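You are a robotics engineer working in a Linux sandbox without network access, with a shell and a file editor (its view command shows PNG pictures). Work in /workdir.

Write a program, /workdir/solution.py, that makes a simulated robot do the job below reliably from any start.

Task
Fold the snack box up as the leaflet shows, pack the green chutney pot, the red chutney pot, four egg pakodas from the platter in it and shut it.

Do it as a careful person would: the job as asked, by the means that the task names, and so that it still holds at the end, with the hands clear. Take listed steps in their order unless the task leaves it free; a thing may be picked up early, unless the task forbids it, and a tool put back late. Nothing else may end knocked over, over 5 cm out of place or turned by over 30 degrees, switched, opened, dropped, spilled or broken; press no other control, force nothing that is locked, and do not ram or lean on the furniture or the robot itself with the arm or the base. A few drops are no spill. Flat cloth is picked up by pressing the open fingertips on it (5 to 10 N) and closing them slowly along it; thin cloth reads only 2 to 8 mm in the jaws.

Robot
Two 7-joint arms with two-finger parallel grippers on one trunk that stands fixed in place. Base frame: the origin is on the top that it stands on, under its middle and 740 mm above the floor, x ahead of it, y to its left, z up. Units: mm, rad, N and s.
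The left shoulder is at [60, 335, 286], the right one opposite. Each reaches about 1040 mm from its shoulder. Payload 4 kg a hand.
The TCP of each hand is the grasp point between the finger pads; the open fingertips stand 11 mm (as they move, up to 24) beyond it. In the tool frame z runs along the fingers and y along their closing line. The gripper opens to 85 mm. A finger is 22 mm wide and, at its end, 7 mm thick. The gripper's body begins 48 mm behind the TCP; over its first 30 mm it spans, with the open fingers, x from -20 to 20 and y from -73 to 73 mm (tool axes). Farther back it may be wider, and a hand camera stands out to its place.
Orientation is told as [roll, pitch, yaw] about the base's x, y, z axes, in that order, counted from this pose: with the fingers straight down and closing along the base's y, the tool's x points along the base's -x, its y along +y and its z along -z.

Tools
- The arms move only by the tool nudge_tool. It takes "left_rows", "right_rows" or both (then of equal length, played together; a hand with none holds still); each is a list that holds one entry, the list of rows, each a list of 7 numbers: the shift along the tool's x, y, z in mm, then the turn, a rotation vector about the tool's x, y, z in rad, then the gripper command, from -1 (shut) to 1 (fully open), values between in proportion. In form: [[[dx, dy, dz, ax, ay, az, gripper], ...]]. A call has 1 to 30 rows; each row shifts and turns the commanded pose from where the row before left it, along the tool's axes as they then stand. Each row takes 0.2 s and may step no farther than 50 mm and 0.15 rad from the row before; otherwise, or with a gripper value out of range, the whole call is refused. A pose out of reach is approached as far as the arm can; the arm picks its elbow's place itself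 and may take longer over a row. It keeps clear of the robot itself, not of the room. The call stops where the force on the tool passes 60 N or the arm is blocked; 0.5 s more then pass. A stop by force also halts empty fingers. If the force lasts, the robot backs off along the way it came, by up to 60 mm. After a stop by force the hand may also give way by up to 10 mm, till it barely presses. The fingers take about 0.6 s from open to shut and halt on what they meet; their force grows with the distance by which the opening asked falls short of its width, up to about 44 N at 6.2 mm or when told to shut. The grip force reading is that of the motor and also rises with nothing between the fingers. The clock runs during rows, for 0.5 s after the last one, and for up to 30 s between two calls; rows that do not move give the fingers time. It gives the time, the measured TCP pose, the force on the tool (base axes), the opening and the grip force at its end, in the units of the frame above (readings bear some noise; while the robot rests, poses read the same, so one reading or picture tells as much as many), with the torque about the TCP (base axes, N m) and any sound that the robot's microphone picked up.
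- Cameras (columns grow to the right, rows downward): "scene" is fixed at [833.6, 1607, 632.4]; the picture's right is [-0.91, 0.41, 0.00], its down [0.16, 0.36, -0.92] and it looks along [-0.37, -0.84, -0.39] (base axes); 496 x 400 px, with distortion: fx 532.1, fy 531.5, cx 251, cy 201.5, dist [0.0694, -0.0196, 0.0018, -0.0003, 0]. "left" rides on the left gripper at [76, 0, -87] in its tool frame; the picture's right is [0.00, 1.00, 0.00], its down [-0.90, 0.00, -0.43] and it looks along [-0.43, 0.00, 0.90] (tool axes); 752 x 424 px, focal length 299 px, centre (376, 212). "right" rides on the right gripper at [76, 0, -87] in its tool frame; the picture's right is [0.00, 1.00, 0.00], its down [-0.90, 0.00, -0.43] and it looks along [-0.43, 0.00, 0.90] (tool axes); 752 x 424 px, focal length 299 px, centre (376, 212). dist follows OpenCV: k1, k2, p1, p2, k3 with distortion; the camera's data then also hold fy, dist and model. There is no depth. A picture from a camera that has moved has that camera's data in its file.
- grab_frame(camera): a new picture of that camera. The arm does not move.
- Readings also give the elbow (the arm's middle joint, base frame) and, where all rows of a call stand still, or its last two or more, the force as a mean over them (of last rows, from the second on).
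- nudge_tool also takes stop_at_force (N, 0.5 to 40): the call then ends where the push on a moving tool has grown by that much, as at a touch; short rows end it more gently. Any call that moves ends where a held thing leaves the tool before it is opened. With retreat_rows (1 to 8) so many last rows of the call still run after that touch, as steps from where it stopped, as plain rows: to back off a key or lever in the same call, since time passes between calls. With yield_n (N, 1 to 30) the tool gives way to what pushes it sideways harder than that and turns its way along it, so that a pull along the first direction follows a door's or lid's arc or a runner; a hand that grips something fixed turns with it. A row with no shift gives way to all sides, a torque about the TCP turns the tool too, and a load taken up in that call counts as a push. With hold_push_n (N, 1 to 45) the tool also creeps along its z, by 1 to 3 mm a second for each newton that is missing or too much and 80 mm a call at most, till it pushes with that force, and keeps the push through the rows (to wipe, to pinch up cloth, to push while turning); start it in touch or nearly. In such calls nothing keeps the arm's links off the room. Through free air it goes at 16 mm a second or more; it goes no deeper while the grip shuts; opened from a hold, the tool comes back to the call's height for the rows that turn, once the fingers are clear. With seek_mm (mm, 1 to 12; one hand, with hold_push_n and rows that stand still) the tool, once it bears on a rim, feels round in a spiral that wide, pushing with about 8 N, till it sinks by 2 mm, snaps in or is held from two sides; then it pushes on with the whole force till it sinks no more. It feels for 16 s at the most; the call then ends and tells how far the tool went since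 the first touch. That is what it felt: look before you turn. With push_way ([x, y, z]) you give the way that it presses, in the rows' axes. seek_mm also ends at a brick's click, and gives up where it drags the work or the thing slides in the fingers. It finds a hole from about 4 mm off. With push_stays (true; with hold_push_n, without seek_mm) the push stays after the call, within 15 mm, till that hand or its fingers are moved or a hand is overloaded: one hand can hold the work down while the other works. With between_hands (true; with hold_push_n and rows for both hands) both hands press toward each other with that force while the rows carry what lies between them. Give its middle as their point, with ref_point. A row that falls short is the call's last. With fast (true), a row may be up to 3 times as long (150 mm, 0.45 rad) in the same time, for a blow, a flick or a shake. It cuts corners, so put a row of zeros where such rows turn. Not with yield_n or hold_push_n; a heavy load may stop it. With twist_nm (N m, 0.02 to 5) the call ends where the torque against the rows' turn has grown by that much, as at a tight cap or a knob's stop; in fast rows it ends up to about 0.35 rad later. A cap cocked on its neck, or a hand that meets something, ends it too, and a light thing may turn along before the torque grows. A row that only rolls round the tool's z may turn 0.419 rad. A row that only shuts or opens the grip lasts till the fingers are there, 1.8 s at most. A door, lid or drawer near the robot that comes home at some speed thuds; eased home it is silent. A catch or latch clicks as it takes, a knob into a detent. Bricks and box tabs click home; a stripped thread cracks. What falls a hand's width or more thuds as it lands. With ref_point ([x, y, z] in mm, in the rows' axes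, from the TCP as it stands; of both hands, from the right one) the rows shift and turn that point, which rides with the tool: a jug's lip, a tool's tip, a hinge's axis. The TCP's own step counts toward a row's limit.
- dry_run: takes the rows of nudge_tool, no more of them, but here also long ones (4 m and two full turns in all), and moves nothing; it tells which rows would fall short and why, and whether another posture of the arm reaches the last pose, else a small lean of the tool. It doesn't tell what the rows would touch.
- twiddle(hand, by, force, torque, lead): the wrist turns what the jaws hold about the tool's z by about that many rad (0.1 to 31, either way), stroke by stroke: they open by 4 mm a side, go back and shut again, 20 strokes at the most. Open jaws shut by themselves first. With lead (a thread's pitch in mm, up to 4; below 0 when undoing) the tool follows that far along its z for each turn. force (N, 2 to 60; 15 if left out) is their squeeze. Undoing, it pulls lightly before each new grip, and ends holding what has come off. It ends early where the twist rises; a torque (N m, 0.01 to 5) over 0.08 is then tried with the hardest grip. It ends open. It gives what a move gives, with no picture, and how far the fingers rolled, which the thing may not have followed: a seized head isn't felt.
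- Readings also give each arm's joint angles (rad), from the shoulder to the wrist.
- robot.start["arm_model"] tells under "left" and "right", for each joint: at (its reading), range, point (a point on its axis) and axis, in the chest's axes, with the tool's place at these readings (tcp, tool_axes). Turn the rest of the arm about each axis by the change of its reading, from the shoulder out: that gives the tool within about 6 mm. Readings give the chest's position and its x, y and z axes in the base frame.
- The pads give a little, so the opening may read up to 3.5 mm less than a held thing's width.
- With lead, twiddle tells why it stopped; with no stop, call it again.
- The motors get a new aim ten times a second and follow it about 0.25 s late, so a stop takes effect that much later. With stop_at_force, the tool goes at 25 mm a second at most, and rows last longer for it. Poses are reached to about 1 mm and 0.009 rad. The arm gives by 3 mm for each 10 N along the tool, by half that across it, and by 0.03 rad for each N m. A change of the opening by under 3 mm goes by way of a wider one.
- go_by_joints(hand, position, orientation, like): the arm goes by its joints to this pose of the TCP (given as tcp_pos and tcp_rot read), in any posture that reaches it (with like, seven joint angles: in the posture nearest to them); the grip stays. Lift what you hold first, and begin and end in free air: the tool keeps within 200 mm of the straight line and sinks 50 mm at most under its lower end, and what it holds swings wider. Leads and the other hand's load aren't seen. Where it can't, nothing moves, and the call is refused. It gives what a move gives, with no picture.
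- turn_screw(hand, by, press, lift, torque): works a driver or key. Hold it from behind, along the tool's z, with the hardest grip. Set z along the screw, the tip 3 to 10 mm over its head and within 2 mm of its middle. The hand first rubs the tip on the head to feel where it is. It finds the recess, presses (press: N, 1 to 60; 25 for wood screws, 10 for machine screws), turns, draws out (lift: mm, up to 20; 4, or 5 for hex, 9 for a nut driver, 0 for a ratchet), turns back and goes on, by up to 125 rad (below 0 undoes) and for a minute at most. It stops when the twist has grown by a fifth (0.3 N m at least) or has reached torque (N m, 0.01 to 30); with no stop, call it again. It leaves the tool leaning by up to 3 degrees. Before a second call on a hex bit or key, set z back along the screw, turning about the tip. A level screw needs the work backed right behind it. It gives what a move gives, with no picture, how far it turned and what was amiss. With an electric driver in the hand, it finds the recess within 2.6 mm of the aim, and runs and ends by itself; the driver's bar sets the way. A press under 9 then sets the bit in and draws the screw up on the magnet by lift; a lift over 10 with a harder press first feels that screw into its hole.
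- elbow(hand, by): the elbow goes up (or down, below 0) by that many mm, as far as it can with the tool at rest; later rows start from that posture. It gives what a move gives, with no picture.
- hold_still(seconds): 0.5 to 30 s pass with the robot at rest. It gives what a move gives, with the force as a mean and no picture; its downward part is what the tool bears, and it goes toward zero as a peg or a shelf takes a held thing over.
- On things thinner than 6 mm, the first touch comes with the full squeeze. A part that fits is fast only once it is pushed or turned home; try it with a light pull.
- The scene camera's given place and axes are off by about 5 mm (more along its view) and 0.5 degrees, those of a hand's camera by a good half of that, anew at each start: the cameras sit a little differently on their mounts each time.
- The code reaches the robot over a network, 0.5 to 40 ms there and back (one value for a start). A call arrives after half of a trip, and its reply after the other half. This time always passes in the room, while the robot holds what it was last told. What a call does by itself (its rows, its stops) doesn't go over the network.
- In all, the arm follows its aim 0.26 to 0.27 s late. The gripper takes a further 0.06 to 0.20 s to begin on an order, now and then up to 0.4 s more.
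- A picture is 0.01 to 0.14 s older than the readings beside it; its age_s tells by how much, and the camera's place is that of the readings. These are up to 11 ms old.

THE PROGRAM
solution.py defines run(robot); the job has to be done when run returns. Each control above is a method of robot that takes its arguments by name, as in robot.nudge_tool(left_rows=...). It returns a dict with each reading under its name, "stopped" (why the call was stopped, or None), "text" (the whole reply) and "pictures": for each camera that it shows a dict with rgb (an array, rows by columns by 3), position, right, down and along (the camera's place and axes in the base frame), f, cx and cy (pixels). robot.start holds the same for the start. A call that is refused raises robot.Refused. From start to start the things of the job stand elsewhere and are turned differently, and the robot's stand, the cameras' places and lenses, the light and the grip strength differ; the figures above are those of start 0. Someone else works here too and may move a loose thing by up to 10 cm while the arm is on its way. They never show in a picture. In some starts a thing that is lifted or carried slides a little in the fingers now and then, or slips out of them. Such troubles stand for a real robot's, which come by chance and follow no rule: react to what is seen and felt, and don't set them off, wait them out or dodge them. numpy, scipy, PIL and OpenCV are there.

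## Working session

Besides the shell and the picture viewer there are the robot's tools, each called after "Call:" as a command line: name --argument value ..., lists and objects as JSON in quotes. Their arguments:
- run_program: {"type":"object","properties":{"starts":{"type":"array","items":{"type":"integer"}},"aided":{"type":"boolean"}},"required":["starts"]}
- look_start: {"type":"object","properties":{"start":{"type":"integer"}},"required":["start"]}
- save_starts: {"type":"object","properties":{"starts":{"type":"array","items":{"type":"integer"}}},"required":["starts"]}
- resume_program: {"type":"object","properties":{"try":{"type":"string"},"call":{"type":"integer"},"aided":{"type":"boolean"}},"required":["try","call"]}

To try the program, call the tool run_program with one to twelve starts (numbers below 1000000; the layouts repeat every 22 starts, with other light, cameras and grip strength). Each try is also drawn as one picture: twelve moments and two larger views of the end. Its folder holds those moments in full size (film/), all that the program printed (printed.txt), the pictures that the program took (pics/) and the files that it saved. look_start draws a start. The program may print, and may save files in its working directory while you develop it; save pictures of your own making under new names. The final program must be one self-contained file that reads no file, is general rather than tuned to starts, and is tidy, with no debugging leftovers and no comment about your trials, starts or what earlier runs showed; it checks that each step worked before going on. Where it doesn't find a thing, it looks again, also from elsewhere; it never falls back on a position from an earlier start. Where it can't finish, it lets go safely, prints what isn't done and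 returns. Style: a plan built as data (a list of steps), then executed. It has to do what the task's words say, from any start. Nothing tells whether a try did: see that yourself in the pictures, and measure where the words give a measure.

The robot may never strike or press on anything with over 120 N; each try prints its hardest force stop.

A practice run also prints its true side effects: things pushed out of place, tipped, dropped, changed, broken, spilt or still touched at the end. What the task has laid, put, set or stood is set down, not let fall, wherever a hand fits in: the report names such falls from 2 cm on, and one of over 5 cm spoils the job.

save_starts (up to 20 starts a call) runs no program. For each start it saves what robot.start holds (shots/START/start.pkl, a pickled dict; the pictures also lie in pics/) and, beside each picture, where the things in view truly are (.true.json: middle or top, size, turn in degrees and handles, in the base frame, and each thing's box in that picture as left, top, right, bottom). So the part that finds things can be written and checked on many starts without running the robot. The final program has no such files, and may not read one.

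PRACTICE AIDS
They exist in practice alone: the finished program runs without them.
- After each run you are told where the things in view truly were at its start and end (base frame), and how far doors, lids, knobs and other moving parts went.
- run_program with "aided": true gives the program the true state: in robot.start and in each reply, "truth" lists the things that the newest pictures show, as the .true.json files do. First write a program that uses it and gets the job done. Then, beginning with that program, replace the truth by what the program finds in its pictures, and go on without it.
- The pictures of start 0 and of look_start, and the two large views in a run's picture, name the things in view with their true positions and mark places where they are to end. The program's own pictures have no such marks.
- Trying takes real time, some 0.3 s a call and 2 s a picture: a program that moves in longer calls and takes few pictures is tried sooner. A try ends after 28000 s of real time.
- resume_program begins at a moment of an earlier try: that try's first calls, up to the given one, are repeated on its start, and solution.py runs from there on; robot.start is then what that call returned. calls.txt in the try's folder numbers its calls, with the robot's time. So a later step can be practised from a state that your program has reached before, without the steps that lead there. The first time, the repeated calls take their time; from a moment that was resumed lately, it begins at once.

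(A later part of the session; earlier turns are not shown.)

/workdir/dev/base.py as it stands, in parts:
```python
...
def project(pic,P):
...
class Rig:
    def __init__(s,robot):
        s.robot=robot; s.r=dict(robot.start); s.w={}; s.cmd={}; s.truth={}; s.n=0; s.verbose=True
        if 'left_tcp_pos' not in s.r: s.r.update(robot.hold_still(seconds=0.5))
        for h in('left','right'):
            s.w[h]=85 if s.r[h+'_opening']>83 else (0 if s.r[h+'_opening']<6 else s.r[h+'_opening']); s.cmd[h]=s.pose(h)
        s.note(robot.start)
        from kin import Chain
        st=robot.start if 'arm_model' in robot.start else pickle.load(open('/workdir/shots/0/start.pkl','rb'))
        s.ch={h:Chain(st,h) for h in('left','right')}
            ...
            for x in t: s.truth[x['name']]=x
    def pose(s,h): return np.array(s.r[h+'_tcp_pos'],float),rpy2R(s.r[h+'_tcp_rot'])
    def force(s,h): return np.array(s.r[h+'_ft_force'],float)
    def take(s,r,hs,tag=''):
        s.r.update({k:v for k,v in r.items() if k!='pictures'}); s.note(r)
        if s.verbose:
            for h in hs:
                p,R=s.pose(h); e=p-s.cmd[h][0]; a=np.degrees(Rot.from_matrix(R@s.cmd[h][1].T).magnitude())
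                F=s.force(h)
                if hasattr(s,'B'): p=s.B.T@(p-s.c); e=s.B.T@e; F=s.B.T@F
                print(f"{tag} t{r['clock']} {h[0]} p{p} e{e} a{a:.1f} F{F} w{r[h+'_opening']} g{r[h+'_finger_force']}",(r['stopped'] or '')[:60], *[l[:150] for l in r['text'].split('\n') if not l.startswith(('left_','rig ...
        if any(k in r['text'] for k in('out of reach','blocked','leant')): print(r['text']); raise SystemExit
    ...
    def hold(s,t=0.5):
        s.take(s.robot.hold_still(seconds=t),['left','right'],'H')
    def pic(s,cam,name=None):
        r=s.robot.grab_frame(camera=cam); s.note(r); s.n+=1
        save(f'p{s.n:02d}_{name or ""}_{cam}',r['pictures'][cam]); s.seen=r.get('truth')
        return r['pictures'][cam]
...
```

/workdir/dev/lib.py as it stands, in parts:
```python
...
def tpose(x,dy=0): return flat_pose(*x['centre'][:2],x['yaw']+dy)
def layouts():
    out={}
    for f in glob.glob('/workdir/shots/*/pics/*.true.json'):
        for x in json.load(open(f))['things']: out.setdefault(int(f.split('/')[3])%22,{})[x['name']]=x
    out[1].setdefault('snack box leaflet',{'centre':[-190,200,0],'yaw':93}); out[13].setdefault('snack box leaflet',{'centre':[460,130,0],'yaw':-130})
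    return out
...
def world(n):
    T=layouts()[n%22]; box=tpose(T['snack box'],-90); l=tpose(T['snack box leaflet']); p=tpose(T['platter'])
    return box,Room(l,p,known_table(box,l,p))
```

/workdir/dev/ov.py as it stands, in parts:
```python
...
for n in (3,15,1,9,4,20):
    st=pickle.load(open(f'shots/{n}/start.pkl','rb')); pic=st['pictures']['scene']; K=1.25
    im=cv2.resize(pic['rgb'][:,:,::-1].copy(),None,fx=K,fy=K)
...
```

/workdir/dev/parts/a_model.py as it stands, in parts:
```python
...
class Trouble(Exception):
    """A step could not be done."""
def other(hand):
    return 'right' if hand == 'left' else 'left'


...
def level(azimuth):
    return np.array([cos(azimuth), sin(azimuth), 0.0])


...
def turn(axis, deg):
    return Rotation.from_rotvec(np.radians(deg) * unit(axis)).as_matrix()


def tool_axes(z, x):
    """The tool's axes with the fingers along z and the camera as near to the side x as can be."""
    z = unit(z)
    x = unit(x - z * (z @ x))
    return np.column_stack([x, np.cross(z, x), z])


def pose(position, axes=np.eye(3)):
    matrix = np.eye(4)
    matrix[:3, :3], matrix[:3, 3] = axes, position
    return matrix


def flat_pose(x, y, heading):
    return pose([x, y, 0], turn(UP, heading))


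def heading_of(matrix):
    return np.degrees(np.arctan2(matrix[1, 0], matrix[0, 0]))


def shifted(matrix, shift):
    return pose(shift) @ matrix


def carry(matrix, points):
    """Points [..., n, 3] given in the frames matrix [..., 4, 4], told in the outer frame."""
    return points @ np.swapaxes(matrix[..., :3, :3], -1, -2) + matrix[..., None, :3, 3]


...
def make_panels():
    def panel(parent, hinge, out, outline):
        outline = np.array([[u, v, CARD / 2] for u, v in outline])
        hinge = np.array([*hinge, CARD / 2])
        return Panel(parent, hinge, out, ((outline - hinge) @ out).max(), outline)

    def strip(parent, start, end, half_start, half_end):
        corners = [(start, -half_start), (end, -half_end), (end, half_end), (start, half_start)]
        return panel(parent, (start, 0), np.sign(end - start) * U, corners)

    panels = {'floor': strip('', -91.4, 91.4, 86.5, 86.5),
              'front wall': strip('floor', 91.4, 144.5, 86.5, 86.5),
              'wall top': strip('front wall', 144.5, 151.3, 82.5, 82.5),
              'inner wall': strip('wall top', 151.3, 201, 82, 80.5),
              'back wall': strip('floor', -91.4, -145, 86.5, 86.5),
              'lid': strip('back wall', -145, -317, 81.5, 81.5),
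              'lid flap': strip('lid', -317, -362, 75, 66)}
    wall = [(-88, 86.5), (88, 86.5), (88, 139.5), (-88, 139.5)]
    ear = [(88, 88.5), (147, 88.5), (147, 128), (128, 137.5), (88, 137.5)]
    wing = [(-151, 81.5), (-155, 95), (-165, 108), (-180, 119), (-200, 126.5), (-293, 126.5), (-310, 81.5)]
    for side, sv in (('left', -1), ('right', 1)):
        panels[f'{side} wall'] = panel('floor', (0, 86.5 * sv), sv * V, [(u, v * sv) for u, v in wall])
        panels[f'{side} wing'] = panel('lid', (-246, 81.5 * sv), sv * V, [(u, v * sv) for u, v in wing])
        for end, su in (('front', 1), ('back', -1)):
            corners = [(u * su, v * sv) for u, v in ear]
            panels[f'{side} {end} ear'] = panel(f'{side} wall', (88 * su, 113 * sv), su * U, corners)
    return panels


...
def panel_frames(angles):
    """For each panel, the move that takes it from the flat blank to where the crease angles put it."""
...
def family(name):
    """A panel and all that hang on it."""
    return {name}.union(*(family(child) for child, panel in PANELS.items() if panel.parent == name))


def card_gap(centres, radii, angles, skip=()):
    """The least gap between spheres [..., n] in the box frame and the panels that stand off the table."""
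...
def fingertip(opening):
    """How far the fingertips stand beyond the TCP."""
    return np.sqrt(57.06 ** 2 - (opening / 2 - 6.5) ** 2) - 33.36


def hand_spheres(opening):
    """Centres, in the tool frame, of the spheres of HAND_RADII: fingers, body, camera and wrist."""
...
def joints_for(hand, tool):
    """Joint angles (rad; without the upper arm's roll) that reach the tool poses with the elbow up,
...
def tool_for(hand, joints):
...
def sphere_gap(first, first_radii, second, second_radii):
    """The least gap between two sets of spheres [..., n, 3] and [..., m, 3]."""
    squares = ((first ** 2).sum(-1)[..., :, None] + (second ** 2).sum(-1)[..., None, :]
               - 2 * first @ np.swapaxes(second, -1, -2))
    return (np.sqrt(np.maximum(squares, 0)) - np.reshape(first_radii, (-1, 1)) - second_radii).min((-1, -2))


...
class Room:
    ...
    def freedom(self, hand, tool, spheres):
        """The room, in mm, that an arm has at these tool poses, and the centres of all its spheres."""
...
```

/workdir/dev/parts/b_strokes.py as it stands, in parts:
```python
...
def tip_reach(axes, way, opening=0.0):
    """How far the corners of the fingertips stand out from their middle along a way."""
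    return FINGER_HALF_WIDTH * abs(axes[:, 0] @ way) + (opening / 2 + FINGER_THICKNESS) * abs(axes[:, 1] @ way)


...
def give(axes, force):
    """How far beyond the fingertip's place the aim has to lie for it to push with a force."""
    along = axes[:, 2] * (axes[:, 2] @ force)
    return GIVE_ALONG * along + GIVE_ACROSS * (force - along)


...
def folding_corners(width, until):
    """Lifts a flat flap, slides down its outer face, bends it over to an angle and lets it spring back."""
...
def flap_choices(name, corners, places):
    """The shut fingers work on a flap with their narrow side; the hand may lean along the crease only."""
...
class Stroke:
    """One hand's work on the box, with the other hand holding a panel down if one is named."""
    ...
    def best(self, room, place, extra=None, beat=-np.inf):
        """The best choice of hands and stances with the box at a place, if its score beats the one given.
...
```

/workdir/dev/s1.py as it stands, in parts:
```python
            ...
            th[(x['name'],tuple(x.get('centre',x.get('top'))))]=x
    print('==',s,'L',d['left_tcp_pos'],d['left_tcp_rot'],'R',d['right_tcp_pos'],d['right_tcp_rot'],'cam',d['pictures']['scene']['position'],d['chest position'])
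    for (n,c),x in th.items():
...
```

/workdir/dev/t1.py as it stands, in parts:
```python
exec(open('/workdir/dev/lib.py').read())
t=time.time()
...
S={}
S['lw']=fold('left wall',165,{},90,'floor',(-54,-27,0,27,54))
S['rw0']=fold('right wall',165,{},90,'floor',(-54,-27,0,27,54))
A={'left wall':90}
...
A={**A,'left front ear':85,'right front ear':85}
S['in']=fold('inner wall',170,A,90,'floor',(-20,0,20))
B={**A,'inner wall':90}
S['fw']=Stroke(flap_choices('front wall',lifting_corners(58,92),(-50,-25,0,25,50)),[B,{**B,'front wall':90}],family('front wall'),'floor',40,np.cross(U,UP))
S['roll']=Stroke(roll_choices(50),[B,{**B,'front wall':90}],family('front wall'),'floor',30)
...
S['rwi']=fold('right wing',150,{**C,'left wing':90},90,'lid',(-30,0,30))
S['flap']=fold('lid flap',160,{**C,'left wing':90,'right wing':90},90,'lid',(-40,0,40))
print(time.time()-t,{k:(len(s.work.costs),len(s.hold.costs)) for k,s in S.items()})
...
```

```bash
cd /workdir/dev/parts; cat > c_motion.py <<'E'


# ---------------------------------------------------------------- moving the arms

DOWN_POSE = np.diag([-1.0, 1, -1])


class Arms:
    """Sends rows to the robot and keeps track of what each hand was last told."""

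    def __init__(self, robot):
        self.robot = robot
        self.reading = dict(robot.start)
        self.aim = {hand: self.tool(hand) for hand in HANDS}
        self.opening = {hand: min(self.reading[f'{hand}_opening'], FULL_OPENING) for hand in HANDS}
        self.pressing = {}

    def tool(self, hand):
        axes = Rotation.from_euler('xyz', self.reading[f'{hand}_tcp_rot']).as_matrix() @ DOWN_POSE
        return pose(self.reading[f'{hand}_tcp_pos'], axes)

    def force(self, hand):
        return np.array(self.reading[f'{hand}_ft_force'])

    def width(self, hand):
        return self.reading[f'{hand}_opening']

    def note(self, reply):
        self.reading.update(reply)
        return reply

    def play(self, paths, openings=None, stride=40.0, swing=0.14, **options):
        """Leads the hands through equally many poses each; returns why the robot stopped, if it did."""
        paths, openings = dict(paths), dict(openings or {})
        count = len(next(iter(paths.values())))
        for hand in self.pressing:
            paths.setdefault(hand, [self.aim[hand]] * count)
        openings = {hand: np.broadcast_to(openings.get(hand, self.opening[hand]), count) for hand in paths}
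        rows, aims = {hand: [] for hand in paths}, {hand: [self.aim[hand]] for hand in paths}
        for k in range(count):
            shifts = {hand: path[k][:3, 3] - aims[hand][-1][:3, 3] for hand, path in paths.items()}
            turns = {hand: Rotation.from_matrix(aims[hand][-1][:3, :3].T @ path[k][:3, :3]).as_rotvec()
                     for hand, path in paths.items()}
            parts = int(max(max(np.linalg.norm(shifts[hand]) / stride, np.linalg.norm(turns[hand]) / swing)
                            for hand in paths)) + 1
            for hand, _ in product(paths, range(parts)):
                last = aims[hand][-1]
                shift, twist = last[:3, :3].T @ shifts[hand] / parts, turns[hand] / parts
                rows[hand].append([*shift.tolist(), *twist.tolist(), float(2 * openings[hand][k] / FULL_OPENING - 1)])
                aims[hand].append(last @ pose(shift, Rotation.from_rotvec(twist).as_matrix()))
        total = len(next(iter(rows.values())))
        for first in range(0, total, 30):
            last = min(first + 30, total)
            reply = self.note(self.robot.nudge_tool(**{f'{hand}_rows': [rows[hand][first:last]] for hand in paths},
                                                    **options))
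            for hand in paths:
                self.aim[hand] = self.tool(hand) if reply['stopped'] else aims[hand][last]
                self.opening[hand] = (rows[hand][last - 1][6] + 1) / 2 * FULL_OPENING
            if reply['stopped']:
                return reply['stopped']
        return None

    def follow(self, paths, openings=None, **options):
        stopped = self.play(paths, openings, **options)
        if stopped:
            raise Trouble(f'the arm stopped: {stopped}')

    def settle(self):
        """Takes the poses that free hands have reached as their aims."""
        for hand in HANDS:
            if hand not in self.pressing:
                self.aim[hand] = self.tool(hand)

    def raise_elbow(self, hand, tool):
        """Goes to a pose by the joints, into the elbow-up posture that the planning assumes."""
        like = np.insert(joints_for(hand, tool)[0], 2, 0) * JOINT_SIGNS[hand]
        angles = Rotation.from_matrix(tool[:3, :3] @ DOWN_POSE).as_euler('xyz')
        self.note(self.robot.go_by_joints(hand=hand, position=tool[:3, 3].tolist(), orientation=angles.tolist(),
                                          like=like.tolist()))
        self.settle()


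def travel_time(hand, start, tools):
    """A rough time in s from one pose to others."""
    change = abs(joints_for(hand, tools)[0] - joints_for(hand, start)[0])
    return (change * [2, 2, 2, 1, 1, 0.8]).max(-1)


def plan_route(room, box, angles, starts, goals, openings, rng):
    """Paths for both hands from their starts to their goals that keep clear of everything."""
    to_box = np.linalg.inv(box)
    moving = [hand for hand in HANDS if hand in goals]

    def gaps(tools):
        bodies, found = [], []
        for hand in HANDS:
            free, body = room.freedom(hand, tools[hand], hand_spheres(openings[hand]))
            bodies.append(body)
            if hand in moving:
                found += [free, card_gap(carry(to_box, body), BODY_RADII, angles) - 4,
                          (body[..., 2] - BODY_RADII).min(-1) - 20]
        return np.array([*found, sphere_gap(bodies[0], BODY_RADII, bodies[1], BODY_RADII) - 8])

    def through(stations):
        tools = {hand: [] for hand in HANDS}
        for start, end in zip(stations, stations[1:]):
            ends = {hand: joints_for(hand, np.array([start[hand], end[hand]]))[0] for hand in HANDS}
            count = int(max(max(travel_time(hand, start[hand], end[hand]) / 0.2,
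                                np.linalg.norm(end[hand][:3, 3] - start[hand][:3, 3]) / 55) for hand in HANDS)) + 1
            for hand in HANDS:
                tools[hand] += list(tool_for(hand, np.linspace(*ends[hand], 2 * count + 1)[1:]))
        return {hand: np.array(path) for hand, path in tools.items()}

    goals = {**starts, **goals}
    needed = np.minimum(gaps({hand: np.array([starts[hand], goals[hand]]) for hand in HANDS}).min(-1) - 3, 0)
    routes = []
    for attempt in range(400):
        if routes and attempt > routes[0][0] + 12:
            break
        size = min(attempt / 40, 1) + 0.3
        stations = [starts]
        offsets = {hand: size * np.r_[rng.normal(0, 80, 2), rng.uniform(0, 200)] for hand in moving}
        for part in [(), (0.5,), (0, 1)][0 if attempt == 0 else 1 + attempt % 2]:
            station = dict(starts)
            for hand in moving:
                ends = joints_for(hand, np.array([starts[hand], goals[hand]]))[0]
                station[hand] = shifted(tool_for(hand, ends[0] + part * (ends[1] - ends[0])), offsets[hand])
            stations.append(station)
        tools = through([*stations, goals])
        if (gaps(tools).min(-1) >= needed).all():
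            routes.append((attempt, {hand: tools[hand][1::2] for hand in moving}))
            if attempt == 0:
                break
    if not routes:
        raise Trouble('no free way for the hands')
    return min((route for _, route in routes), key=lambda route: len(route[moving[0]]))
E
cat > e_job.py <<'E'


# ---------------------------------------------------------------- the job

def hovering(tool, opening):
    """The pose straight above, with the fingertips over the walls."""
    tip = tool[2, 3] + fingertip(opening) * tool[2, 2] - tip_reach(tool[:3, :3], UP, opening)
    return shifted(tool, max(0, HOVER - tip) * UP)


def fold_stroke(name, angles, until, held, places):
    panel = PANELS[name]
    states = [angles, {**angles, name: 90}, {**angles, name: min(until, 150)}]
    return Stroke(flap_choices(name, folding_corners(panel.width, until), places), states, family(name), held, 40,
                  np.cross(panel.out, UP))


class Job:
    def __init__(self, robot):
        self.robot, self.arms = robot, Arms(robot)
        self.rng = np.random.default_rng(0)
        self.room = self.box = None
        self.angles = {}

    def travel(self, goals, openings=None):
        arms = self.arms
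        arms.settle()
        starts = {hand: arms.tool(hand) for hand in HANDS}
        openings = {**arms.opening, **(openings or {})}
        widest = {hand: max(openings[hand], arms.opening[hand]) for hand in HANDS}
        route = plan_route(self.room, self.box, self.angles, starts, goals, widest, self.rng)
        arms.follow(route, openings, stride=75, swing=0.3, fast=True)

    def let_go(self):
        """Lifts a hand that holds the box down."""
        arms = self.arms
        for hand, seat in list(arms.pressing.items()):
            arms.follow({hand: [shifted(seat, 3 * UP), hovering(seat, HOLD_OPENING)]})
            del arms.pressing[hand]

    def get_ready(self, stroke):
        """Picks hands and stances for a stroke and takes the hands there."""
        arms = self.arms

        def extra(hand, tools):
            seat = arms.pressing.get(hand, arms.tool(hand))
            stays = abs(tools - seat)[:, :3].max(1) @ [40, 40, 40, 1] < 6
            return np.where(stays, -3, 1.5 * travel_time(hand, seat, tools))

        pick = stroke.best(self.room, self.box, extra)
        if pick is None or pick.room < -6:
            raise Trouble('the hands have no room there')
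        worker, holder = pick.hand, other(pick.hand)
        path = self.box @ stroke.work.paths[pick.work]
        goals = {worker: hovering(path[0], stroke.work.openings[0])}
        openings = {worker: stroke.work.openings[0]}
        if stroke.hold:
            seat = self.box @ stroke.hold.paths[pick.hold, 0]
            if holder not in arms.pressing or extra(holder, seat[None])[0] >= 0:
                goals[holder], openings[holder] = hovering(seat, HOLD_OPENING), HOLD_OPENING
        if holder in goals or not stroke.hold:
            self.let_go()
        self.travel(goals, openings)
        return pick

    def hold_down(self, stroke, pick):
        arms, holder = self.arms, other(pick.hand)
        path = []
        if holder not in arms.pressing:
            arms.settle()
            arms.pressing[holder] = self.box @ stroke.hold.paths[pick.hold, 0]
            path = [shifted(arms.pressing[holder], rise * UP) for rise in (12, 4, 0)]
        seat = arms.pressing[holder]
        push = give(seat[:3, :3], -stroke.force * UP)
        arms.follow({holder: path + [shifted(seat, push / 2), shifted(seat, push)]})

    def perform(self, stroke):
        pick = self.get_ready(stroke)
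        self.hold_down(stroke, pick)
        self.arms.follow({pick.hand: self.box @ stroke.work.paths[pick.work]}, {pick.hand: stroke.work.openings})
        return pick
E
cd ..; cat > aid.py <<'E'
exec(open('/workdir/dev/lib.py').read())
T0=time.time()
class Spy:
    """logs calls"""
    def __init__(s,robot): s.r=robot; s.start=robot.start; s.Refused=robot.Refused; s.job=None; s.n=0; s.quiet=False; s.truth={}; s.np=0
    def __getattr__(s,k):
        f=getattr(s.r,k)
        def g(**kw):
            r=f(**kw); s.n+=1
            if k=='grab_frame':
                s.np+=1; p=r['pictures'][kw['camera']]
                cv2.imwrite(f"p{s.np:02d}_{kw['camera']}.png",p['rgb'][:,:,::-1]); pickle.dump({**p,'truth':r.get('truth'),'reading':{a:b for a,b in r.items() if a not in('pictures','truth')}},open(f"p{s.np:02d}_{kw['camera']}.pkl",'wb'))
                t=r.get('truth') or []; s.seen=t['things'] if isinstance(t,dict) else t
                for x in s.seen: s.truth[x['name']]=x
            elif k!='dry_run':
                odd=[l[:140] for l in r['text'].split('\n') if l and not l.startswith(('left_','right_','clock','chest','left joints','right joints','stopped'))]
                if not s.quiet or odd or r['stopped']:
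                    o=f"#{s.n} t{r['clock']:.0f}"
                    B=s.job.box if s.job is not None and s.job.box is not None else np.eye(4)
                    for h in HANDS:
                        if h+'_rows' in kw or kw.get('hand')==h or k=='hold_still':
                            R=Rotation.from_euler('xyz',r[h+'_tcp_rot']).as_matrix()@DOWN_POSE
                            tp=carry(np.linalg.inv(B),(np.array(r[h+'_tcp_pos'])+R[:,2]*fingertip(r[h+'_opening']))[None])[0]
                            F=B[:3,:3].T@r[h+'_ft_force']
                            o+=f" | {h[0].upper()} {tp[0]:.0f},{tp[1]:.0f},{tp[2]:.0f} F{F[0]:.0f},{F[1]:.0f},{F[2]:.0f} w{r[h+'_opening']:.0f} q3 {r[h+'_joint angles'][2]:.1f}"
                    print(o,(r['stopped'] or '')[:100],*odd)
            return r
        return g
def truth_box(spy):
    """box pose from hinge pivots and axes"""
    b=spy.truth['snack box']; M=tpose(b,-90); A=[np.zeros(2)]; Bp=[b['centre'][:2]]
    ang=truth_angles(spy); F=panel_frames(ang)
    for x in spy.seen:
        n=x['name'][10:].replace('side','wall').replace('lid wing','wing').replace('lid front flap','lid flap')
        if n in('left wall','right wall','front wall','back wall','lid','lid flap','inner wall') and 'pivot' in x:
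            A.append(carry(F[n],PANELS[n].hinge[None])[0,:2]); Bp.append(x['pivot'][:2])
    A=np.array(A); Bp=np.array(Bp,float)
    if len(A)>2 and np.abs(carry(M,np.c_[A,0*A[:,0]])[:,:2]-Bp).max()<8:
        a=A-A.mean(0); c=Bp-Bp.mean(0); h=np.degrees(np.arctan2((a[:,0]*c[:,1]-a[:,1]*c[:,0]).sum(),(a*c).sum()))
        t=Bp.mean(0)-turn(UP,h)[:2,:2]@A.mean(0); M=flat_pose(*t,h)
    return M
def truth_angles(spy):
    return {k[10:].replace('side','wall').replace('lid wing','wing').replace('lid front flap','lid flap'):x['now'] for k,x in spy.truth.items() if 'now' in x}
def start_job(robot,n):
    spy=Spy(robot)
    if 'left_tcp_pos' not in robot.start or 'right_tcp_pos' not in robot.start: spy.start=spy.hold_still(seconds=0.5)
    j=Job(spy); spy.job=j; j.box,j.room=world(n)
    return j,spy
def peek(j,cam,tag=''):
    spy=j.robot; spy.grab_frame(camera=cam); old=j.box
    if any(x['name']=='snack box' for x in spy.seen): j.box=truth_box(spy)
    d=np.linalg.inv(old)@j.box; a=truth_angles(spy); ch={k:round(v) for k,v in a.items() if abs(v-j.angles.get(k,0))>1.5}
    j.angles.update(a)
    print(f'>> {tag} #{spy.n} moved {d[0,3]:.1f},{d[1,3]:.1f},{heading_of(d):.1f} tilt',spy.truth.get('snack box',{}).get('tilt'),ch,f'[{time.time()-T0:.0f}s]')
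def home(j):
    for h in HANDS:
        t=j.arms.tool(h); p=t[:3,3].copy(); d=p-SHOULDER[h]; az=np.degrees(np.arctan2(d[1],d[0]))
        if h=='right': az=70; p=SHOULDER[h]+450*level(az); p[2]=340
        j.arms.raise_elbow(h,pose(p,tool_axes(-UP,level(az))))
E
cat > /workdir/solution.py <<'E'
exec(open('/workdir/dev/aid.py').read())
def run(robot):
    j,spy=start_job(robot,8)
    home(j); peek(j,'scene')
    for w in('left wall','right wall'):
        p=j.perform(fold_stroke(w,j.angles,165,'floor',(-54,-27,0,27,54))); print(p); peek(j,p.hand,w)
E
```

```text
(no output)
```

Call:
run_program --starts '[8]' --aided true

```text
start 8: the program crashed; ended at 14 s after 4 calls; force stops 0; side effects: none; picture: runs/016_start8/film.png
truly, at the start (base frame, mm): snack box middle [266.0, 394.0, 2.0], turned 112.0 degrees; green chutney pot middle [663.0, 569.0, 26.0], turned -129.0 degrees; snack box inside top [264.0, 394.0, 3.0], turned 112.0 degrees; red chutney pot middle [614.0, 508.0, 26.0], turned -129.0 degrees; egg pakoda middle [490.0, 610.0, 25.0], turned 121.0 degrees; egg pakoda middle [598.0, 622.0, 25.0], turned -169.0 degrees; egg pakoda middle [540.0, 670.0, 25.0], turned 51.0 degrees; egg pakoda middle [549.0, 562.0, 25.0], turned -99.0 degrees; snack box right front ear middle [334.0, 542.0, 2.0], turned to -0.0 degrees (shut 90.0, open 0.0); platter middle [578.0, 588.0, 6.0], turned -129.0 degrees; snack box inner wall middle [431.0, 459.0, 2.0], turned to -0.0 degrees (shut 90.0, open 0.0); snack box wall top middle [403.0, 449.0, 2.0], turned to -0.0 degrees (shut 90.0, open 0.0); snack box front wall middle [376.0, 438.0, 2.0], turned to -0.0 degrees (shut 90.0, open 0.0); snack box right side middle [224.0, 499.0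, 2.0], turned to 0.0 degrees (shut 90.0, open 0.0); snack box left front ear middle [416.0, 332.0, 2.0], turned to -0.0 degrees (shut 90.0, open 0.0); snack box leaflet middle [442.0, 99.0, 133.0], turned -145.0 degrees
truly, at the end (base frame, mm): snack box middle [266.0, 394.0, 2.0], turned 112.0 degrees; green chutney pot middle [663.0, 569.0, 26.0], turned -129.0 degrees; snack box inside top [264.0, 394.0, 3.0], turned 112.0 degrees; red chutney pot middle [614.0, 508.0, 26.0], turned -129.0 degrees; egg pakoda middle [490.0, 610.0, 25.0], turned 121.0 degrees; egg pakoda middle [598.0, 622.0, 25.0], turned -169.0 degrees; egg pakoda middle [540.0, 670.0, 25.0], turned 51.0 degrees; egg pakoda middle [549.0, 562.0, 25.0], turned -99.0 degrees; snack box right front ear middle [334.0, 542.0, 2.0], turned to -0.0 degrees (shut 90.0, open 0.0); platter middle [578.0, 588.0, 6.0], turned -129.0 degrees; snack box inner wall middle [431.0, 459.0, 2.0], turned to -0.0 degrees (shut 90.0, open 0.0); snack box wall top middle [403.0, 449.0, 2.0], turned to -0.0 degrees (shut 90.0, open 0.0); snack box front wall middle [376.0, 438.0, 2.0], turned to -0.0 degrees (shut 90.0, open 0.0); snack box right side middle [224.0, 499.0, 2.0], turned to 0.0 degrees (shut 90.0, open 0.0); snack box left front ear middle [416.0, 332.0, 2.0], turned to -0.0 degrees (shut 90.0, open 0.0); snack box leaflet middle [442.0, 99.0, 133.0], turned -145.0 degrees
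truly, parts that move: snack box right front ear turns from 90 (shut) to 0 (open) degrees: -0 at the start, -0 to -0 on the way, -0 at the end; snack box inner wall turns from 90 (shut) to 0 (open) degrees: -0 at the start, -0 to -0 on the way, -0 at the end; snack box wall top turns from 90 (shut) to 0 (open) degrees: -0 at the start, -0 to -0 on the way, -0 at the end; snack box front wall turns from 90 (shut) to 0 (open) degrees: -0 at the start, -0 to -0 on the way, -0 at the end; snack box right side turns from 90 (shut) to 0 (open) degrees: 0 at the start, 0 to 0 on the way, 0 at the end; snack box left front ear turns from 90 (shut) to 0 (open) degrees: -0 at the start, -0 to -0 on the way, -0 at the end
#1 t8 | L 242,137,233 F1,0,0 w85 q3 0.0 
#2 t13 | R -142,-459,392 F-1,0,0 w85 q3 -0.7 stopped (right hand): the arm was blocked (upper arm on something outside); the commanded pose is no the right upper arm leant on something, up to 41 N hardest press of base, trunk or arm so far: 36 N stops so far: 1
>>  #3 moved -0.1,0.3,-0.4 tilt 0 {} [15s]
#4 t14 | L 238,137,220 F-0,-1,-1 w50 q3 0.0 | R -133,-457,379 F-0,-1,0 w0 q3 -0.7 stopped in row 2 (right hand): the arm was blocked (upper arm on something outside); the commanded p the right upper arm leant on something, up to 58 N hardest press of base, trunk or arm so far: 56 N stops so far: 2
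Traceback (most recent call last):
  File "solution.py", line 6, in run
    p=j.perform(fold_stroke(w,j.angles,165,'floor',(-54,-27,0,27,54))); print(p); peek(j,p.hand,w)
  File "/tmp/built_1000.py", line 730, in perform
    pick = self.get_ready(stroke)
  File "/tmp/built_1000.py", line 715, in get_ready
    self.travel(goals, openings)
    ~~~~~~~~~~~^^^^^^^^^^^^^^^^^
  File "/tmp/built_1000.py", line 684, in travel
    arms.follow(route, openings, stride=75, swing=0.3, fast=True)
    ~~~~~~~~~~~^^^^^^^^^^^^^^^^^^^^^^^^^^^^^^^^^^^^^^^^^^^^^^^^^^
  File "/tmp/built_1000.py", line 582, in follow
    raise Trouble(f'the arm stopped: {stopped}')
<run_path>.Trouble: the arm stopped: stopped in row 2 (right hand): the arm was blocked (upper arm on something outside); the commanded pose is now the measured one
```

```bash
cd /workdir; cat runs/016_start8/calls.txt | cut -c1-400; ls runs/016_start8 runs/016_start8/film; python3 - <<'E'
import pickle,numpy as np,glob
for n in range(22):
    s=pickle.load(open(f'shots/{n}/start.pkl','rb'))
    print(n,*[f"{h[0]} {np.round(s[h+'_tcp_pos']).astype(int).tolist()} {np.round(s[h+'_tcp_rot'],1).tolist()} q{np.round(s[h+'_joint angles'],1).tolist()} e{np.round(s[h+'_elbow']).astype(int).tolist()}" for h in('left','right')])
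p=pickle.load(open(glob.glob('runs/016_start8/p01*.pkl')[0],'rb'))['reading']; print(p['text'])
E
```

```text
1 7.5 s go_by_joints
2 13.2 s go_by_joints
3 13.2 s grab_frame
4 14.4 s nudge_tool
runs/016_start8:
calls.txt
film
film.png
p01_scene.pkl
p01_scene.png
pics
printed.txt
solution.py

runs/016_start8/film:
00_0s.png
01_0s.png
02_8s.png
03_8s.png
04_8s.png
05_13s.png
06_13s.png
07_13s.png
08_13s.png
09_13s.png
10_14s.png
11_14s.png
0 l [384, 496, 338] [0.0, 0.0, 0.0] q[-0.1, 0.1, 0.5, 1.6, -0.1, 1.4, -2.6] e[118, 340, 702] r [364, -258, 244] [0.1, -0.5, -0.0] q[-1.0, -0.4, -0.8, 2.4, -0.8, 0.7, -2.4] e[-34, -193, 676]
1 l [453, -80, 309] [0.0, 0.0, 0.0] q[0.9, 0.6, 0.2, 0.9, -0.1, 1.6, 2.4] e[225, 138, 622] r [441, -610, 272] [-0.0, 0.0, 0.0] q[-0.4, 0.4, 0.4, 1.4, -0.1, 1.3, -2.4] e[220, -404, 670]
2 l [408, 454, 272] [0.0, 0.0, 0.0] q[0.2, 0.2, 0.7, 1.8, -0.1, 1.2, -2.6] e[147, 319, 697] r [364, -258, 244] [0.1, -0.5, -0.0] q[-1.4, -0.6, -0.9, 2.4, -1.0, 1.0, -2.1] e[17, -79, 626]
3 l [418, 639, 276] [0.0, 0.0, 0.0] q[-0.4, 0.4, 0.4, 1.4, -0.2, 1.3, -2.3] e[217, 412, 668] r [364, -258, 244] [0.0, -0.0, 0.0] q[-1.8, -0.5, -1.5, 2.0, -0.6, 1.3, -2.6] e[101, -114, 647]
4 l [380, 498, 332] [0.0, 0.0, 0.0] q[-0.2, 0.1, 0.4, 1.6, -0.0, 1.4, -2.6] e[113, 346, 703] r [376, 2, 310] [0.0, 0.0, 0.0] q[0.9, 0.4, 0.1, 1.4, -0.0, 1.4, 2.4] e[162, -219, 683]
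5 l [445, 586, 233] [0.0, 0.0, 0.0] q[-0.4, 0.4, 0.3, 1.6, -0.1, 1.2, -2.4] e[222, 406, 669] r [364, -258, 244] [0.1, -0.5, -0.0] q[-1.0, -0.4, -0.8, 2.4, -0.8, 0.7, -2.4] e[-32, -191, 675]
6 l [403, 466, 324] [0.0, -0.0, 0.0] q[0.4, 0.2, 1.0, 1.7, -0.2, 1.4, -2.6] e[140, 301, 701] r [364, -257, 244] [0.0, -0.0, 0.0] q[-1.8, -0.7, -1.3, 2.0, -0.7, 1.4, -2.5] e[121, -64, 605]
7 l [410, 504, 280] [0.0, 0.0, 0.0] q[0.0, 0.2, 0.6, 1.7, -0.2, 1.2, -2.5] e[166, 333, 693] r [364, -258, 244] [0.0, -0.0, 0.0] q[-1.8, -0.6, -1.4, 2.0, -0.6, 1.3, -2.6] e[106, -99, 633]
8 l [439, 611, 243] [0.0, 0.0, 0.0] q[-0.4, 0.4, 0.4, 1.5, -0.2, 1.2, -2.3] e[230, 405, 664] r [364, -258, 244] [0.0, -0.0, 0.0] q[-1.8, -0.6, -1.4, 2.0, -0.6, 1.3, -2.6] e[102, -97, 633]
9 l [419, 593, 277] [0.0, 0.0, 0.0] q[-0.4, 0.4, 0.4, 1.5, -0.1, 1.3, -2.4] e[195, 392, 678] r [371, 61, 292] [0.0, 0.0, 0.0] q[0.9, 0.5, 0.0, 1.3, -0.0, 1.4, 2.2] e[181, -184, 662]
10 l [393, 488, 293] [0.0, 0.0, 0.0] q[-0.1, 0.2, 0.4, 1.7, -0.1, 1.3, -2.6] e[132, 341, 699] r [364, -258, 244] [0.0, -0.0, 0.0] q[-1.9, -0.8, -1.3, 2.0, -0.7, 1.5, -2.4] e[134, -44, 587]
11 l [474, 585, 242] [0.0, 0.0, 0.0] q[-0.3, 0.5, 0.4, 1.5, -0.2, 1.2, -2.4] e[252, 390, 657] r [364, -258, 244] [0.1, -0.5, -0.0] q[-1.0, -0.4, -0.8, 2.4, -0.8, 0.7, -2.4] e[-33, -195, 674]
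12 l [421, 447, 330] [0.0, 0.0, 0.0] q[0.2, 0.2, 0.6, 1.6, -0.1, 1.4, -2.7] e[137, 323, 700] r [364, -258, 244] [0.0, -0.0, 0.0] q[-1.9, -0.8, -1.3, 2.0, -0.7, 1.5, -2.4] e[135, -45, 591]
13 l [478, 581, 237] [0.0, 0.0, 0.0] q[-0.2, 0.5, 0.5, 1.5, -0.3, 1.2, -2.4] e[261, 382, 653] r [364, -258, 244] [0.1, -0.5, -0.0] q[-1.1, -0.4, -0.9, 2.4, -0.9, 0.8, -2.3] e[-25, -163, 665]
14 l [382, 497, 323] [0.0, 0.0, 0.0] q[-0.0, 0.1, 0.5, 1.7, -0.1, 1.3, -2.6] e[121, 336, 704] r [364, -258, 244] [0.1, -0.5, -0.0] q[-1.0, -0.4, -0.8, 2.4, -0.8, 0.7, -2.4] e[-32, -192, 672]
15 l [396, 540, 335] [0.0, 0.0, 0.0] q[-0.1, 0.2, 0.6, 1.5, -0.1, 1.4, -2.4] e[155, 347, 695] r [364, -258, 244] [0.0, -0.0, 0.0] q[-1.8, -0.7, -1.3, 2.0, -0.7, 1.4, -2.5] e[118, -63, 606]
16 l [424, 568, 298] [0.0, 0.0, 0.0] q[-0.3, 0.3, 0.5, 1.5, -0.1, 1.3, -2.4] e[192, 371, 683] r [364, -258, 244] [0.0, -0.0, 0.0] q[-1.8, -0.6, -1.4, 2.0, -0.6, 1.3, -2.6] e[106, -98, 633]
17 l [411, 577, 283] [-0.0, 0.0, 0.0] q[-0.3, 0.3, 0.4, 1.6, -0.1, 1.3, -2.4] e[184, 382, 684] r [364, -258, 244] [0.0, -0.0, 0.0] q[-1.8, -0.5, -1.5, 2.0, -0.6, 1.3, -2.6] e[99, -113, 643]
18 l [394, 488, 335] [0.0, 0.0, 0.0] q[0.1, 0.2, 0.6, 1.6, -0.1, 1.4, -2.6] e[128, 330, 704] r [364, -258, 244] [0.1, -0.5, -0.0] q[-1.1, -0.4, -0.9, 2.4, -0.9, 0.8, -2.3] e[-24, -165, 664]
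19 l [497, 528, 235] [-0.0, 0.0, 0.0] q[0.0, 0.5, 0.7, 1.5, -0.3, 1.2, -2.4] e[271, 336, 652] r [364, -258, 244] [0.0, -0.0, 0.0] q[-1.8, -0.5, -1.5, 2.0, -0.6, 1.3, -2.6] e[97, -116, 644]
20 l [461, 595, 293] [0.0, 0.0, 0.0] q[-0.2, 0.4, 0.6, 1.4, -0.2, 1.4, -2.3] e[238, 379, 664] r [364, -258, 244] [0.1, -0.5, -0.0] q[-1.0, -0.4, -0.8, 2.4, -0.8, 0.7, -2.4] e[-33, -194, 672]
21 l [423, 463, 309] [0.0, 0.0, 0.0] q[0.1, 0.2, 0.5, 1.6, -0.1, 1.3, -2.7] e[148, 332, 697] r [364, -258, 244] [0.0, -0.0, 0.0] q[-1.8, -0.7, -1.4, 2.0, -0.7, 1.4, -2.5] e[118, -71, 611]
taken
```

View /workdir/runs/016_start8/film.png

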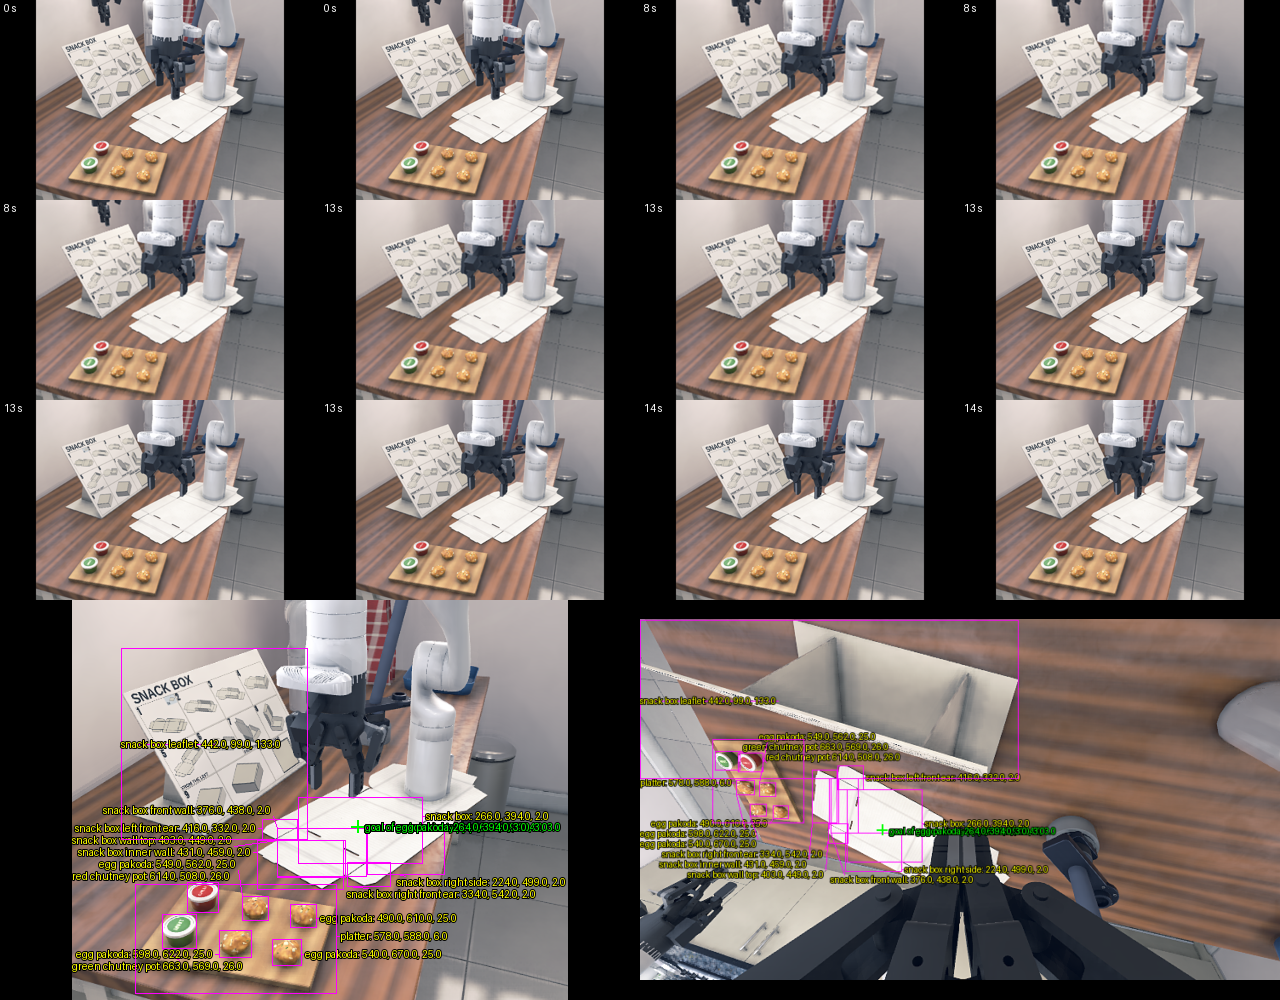

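```bash
cd /workdir; cat > solution.py <<'E'
def run(robot):
    print(robot.start['text'])
E
```

```text
(no output)
```

Call:
resume_program --try "016_start8" --call 2

```text
start 8: the program ran to its end; ended at 13 s after 0 calls; force stops 0; side effects: none; picture: runs/017_start8/film.png
truly, at the start (base frame, mm): snack box middle [266.0, 394.0, 2.0], turned 112.0 degrees; green chutney pot middle [663.0, 569.0, 26.0], turned -129.0 degrees; snack box inside top [264.0, 394.0, 3.0], turned 112.0 degrees; red chutney pot middle [614.0, 508.0, 26.0], turned -129.0 degrees; egg pakoda middle [490.0, 610.0, 25.0], turned 121.0 degrees; egg pakoda middle [598.0, 622.0, 25.0], turned -169.0 degrees; egg pakoda middle [540.0, 670.0, 25.0], turned 51.0 degrees; egg pakoda middle [549.0, 562.0, 25.0], turned -99.0 degrees; snack box right front ear middle [334.0, 542.0, 2.0], turned to -0.0 degrees (shut 90.0, open 0.0); platter middle [578.0, 588.0, 6.0], turned -129.0 degrees; snack box inner wall middle [431.0, 459.0, 2.0], turned to -0.0 degrees (shut 90.0, open 0.0); snack box wall top middle [403.0, 449.0, 2.0], turned to -0.0 degrees (shut 90.0, open 0.0); snack box front wall middle [376.0, 438.0, 2.0], turned to -0.0 degrees (shut 90.0, open 0.0); snack box right side middle [224.0, 499.0, 2.0], turned to 0.0 degrees (shut 90.0, open 0.0); snack box left front ear middle [416.0, 332.0, 2.0], turned to -0.0 degrees (shut 90.0, open 0.0); snack box leaflet middle [442.0, 99.0, 133.0], turned -145.0 degrees
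truly, at the end (base frame, mm): snack box middle [266.0, 394.0, 2.0], turned 112.0 degrees; green chutney pot middle [663.0, 569.0, 26.0], turned -129.0 degrees; snack box inside top [264.0, 394.0, 3.0], turned 112.0 degrees; red chutney pot middle [614.0, 508.0, 26.0], turned -129.0 degrees; egg pakoda middle [490.0, 610.0, 25.0], turned 121.0 degrees; egg pakoda middle [598.0, 622.0, 25.0], turned -169.0 degrees; egg pakoda middle [540.0, 670.0, 25.0], turned 51.0 degrees; egg pakoda middle [549.0, 562.0, 25.0], turned -99.0 degrees; snack box right front ear middle [334.0, 542.0, 2.0], turned to -0.0 degrees (shut 90.0, open 0.0); platter middle [578.0, 588.0, 6.0], turned -129.0 degrees; snack box inner wall middle [431.0, 459.0, 2.0], turned to -0.0 degrees (shut 90.0, open 0.0); snack box wall top middle [403.0, 449.0, 2.0], turned to -0.0 degrees (shut 90.0, open 0.0); snack box front wall middle [376.0, 438.0, 2.0], turned to -0.0 degrees (shut 90.0, open 0.0); snack box right side middle [224.0, 499.0, 2.0], turned to 0.0 degrees (shut 90.0, open 0.0); snack box left front ear middle [416.0, 332.0, 2.0], turned to -0.0 degrees (shut 90.0, open 0.0); snack box leaflet middle [442.0, 99.0, 133.0], turned -145.0 degrees
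truly, parts that move: snack box right front ear turns from 90 (shut) to 0 (open) degrees: -0 at the start, -0 to -0 on the way, -0 at the end; snack box inner wall turns from 90 (shut) to 0 (open) degrees: -0 at the start, -0 to -0 on the way, -0 at the end; snack box wall top turns from 90 (shut) to 0 (open) degrees: -0 at the start, -0 to -0 on the way, -0 at the end; snack box front wall turns from 90 (shut) to 0 (open) degrees: -0 at the start, -0 to -0 on the way, -0 at the end; snack box right side turns from 90 (shut) to 0 (open) degrees: 0 at the start, 0 to 0 on the way, 0 at the end; snack box left front ear turns from 90 (shut) to 0 (open) degrees: -0 at the start, -0 to -0 on the way, -0 at the end
clock: 13.2
left_tcp_pos: [439.3, 611.5, 243.4]
left_tcp_rot: [-0.002, -0.005, -2.501]
left_ft_force: [0.4, 0.5, 0.3]
left_wrist_torque: [0.0, 0.0, 0.0]
left_opening: 85.4
left_finger_force: 0.0
left_joint angles: [-0.639, 0.443, 0.002, 1.496, 0.0, 1.208, 0.0]
left_elbow: [204.5, 441.7, 667.7]
right_tcp_pos: [306.2, -88.1, 401.8]
right_tcp_rot: [-0.249, -0.133, 2.435]
right_ft_force: [0.5, 0.2, 0.9]
right_wrist_torque: [0.01, -0.02, -0.04]
right_opening: 85.3
right_finger_force: 0.0
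right_joint angles: [-0.185, -0.099, -0.686, 1.662, -0.278, 1.37, -1.199]
right_elbow: [15.5, -329.0, 704.9]
the right upper arm leant on something, up to 41 N
chest position: [-0.0, -0.1, 285.9]
chest axes: [[1.0, 0.0, 0.0], [0.0, 1.0, 0.0], [0.0, 0.0, 1.0]]
hardest press of base, trunk or arm so far: 36 N
stops so far: 1
stopped (right hand): the arm was blocked (upper arm on something outside); the commanded pose is now the measured one
```

```bash
cd /workdir; python3 - <<'E'
import pickle,glob,sys,os
sys.path.insert(0,'dev')
from base import *
c=[]
for f in glob.glob('shots/*/start.pkl'):
    n=int(f.split('/')[1]); p=pickle.load(open(f,'rb'))['pictures']['scene']
    if n%22 in(1,4,9): continue
    k=0
    for s in range(-400,900,100):
        for z in (700,850):
            uv=project(p,np.array([(s+330)/2**.5,(s-330)/2**.5,z])); k+=bool(0<uv[0]<p['rgb'].shape[1] and 0<uv[1]<p['rgb'].shape[0])
    c.append((k,n,p))
c.sort(key=lambda x:-x[0]); print([(k,n,np.round(p['position']).tolist()) for k,n,p in c[:6]])
ims=[cv2.resize(p['rgb'][:,:,::-1],None,fx=1.25,fy=1.25) for k,n,p in c[:6]]
cv2.imwrite('dev/sheet.png',np.vstack([np.hstack(ims[:3]),np.hstack(ims[3:])]))
E
```

```text
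[(21, 11, [-1606.0, 278.0, 1344.0]), (20, 50, [1179.0, 2051.0, 1468.0]), (18, 42, [-1647.0, 341.0, 1290.0]), (18, 55, [855.0, 2127.0, 1592.0]), (14, 15, [-629.0, -82.0, 1530.0]), (6, 3, [-1092.0, 454.0, 1221.0])]
```

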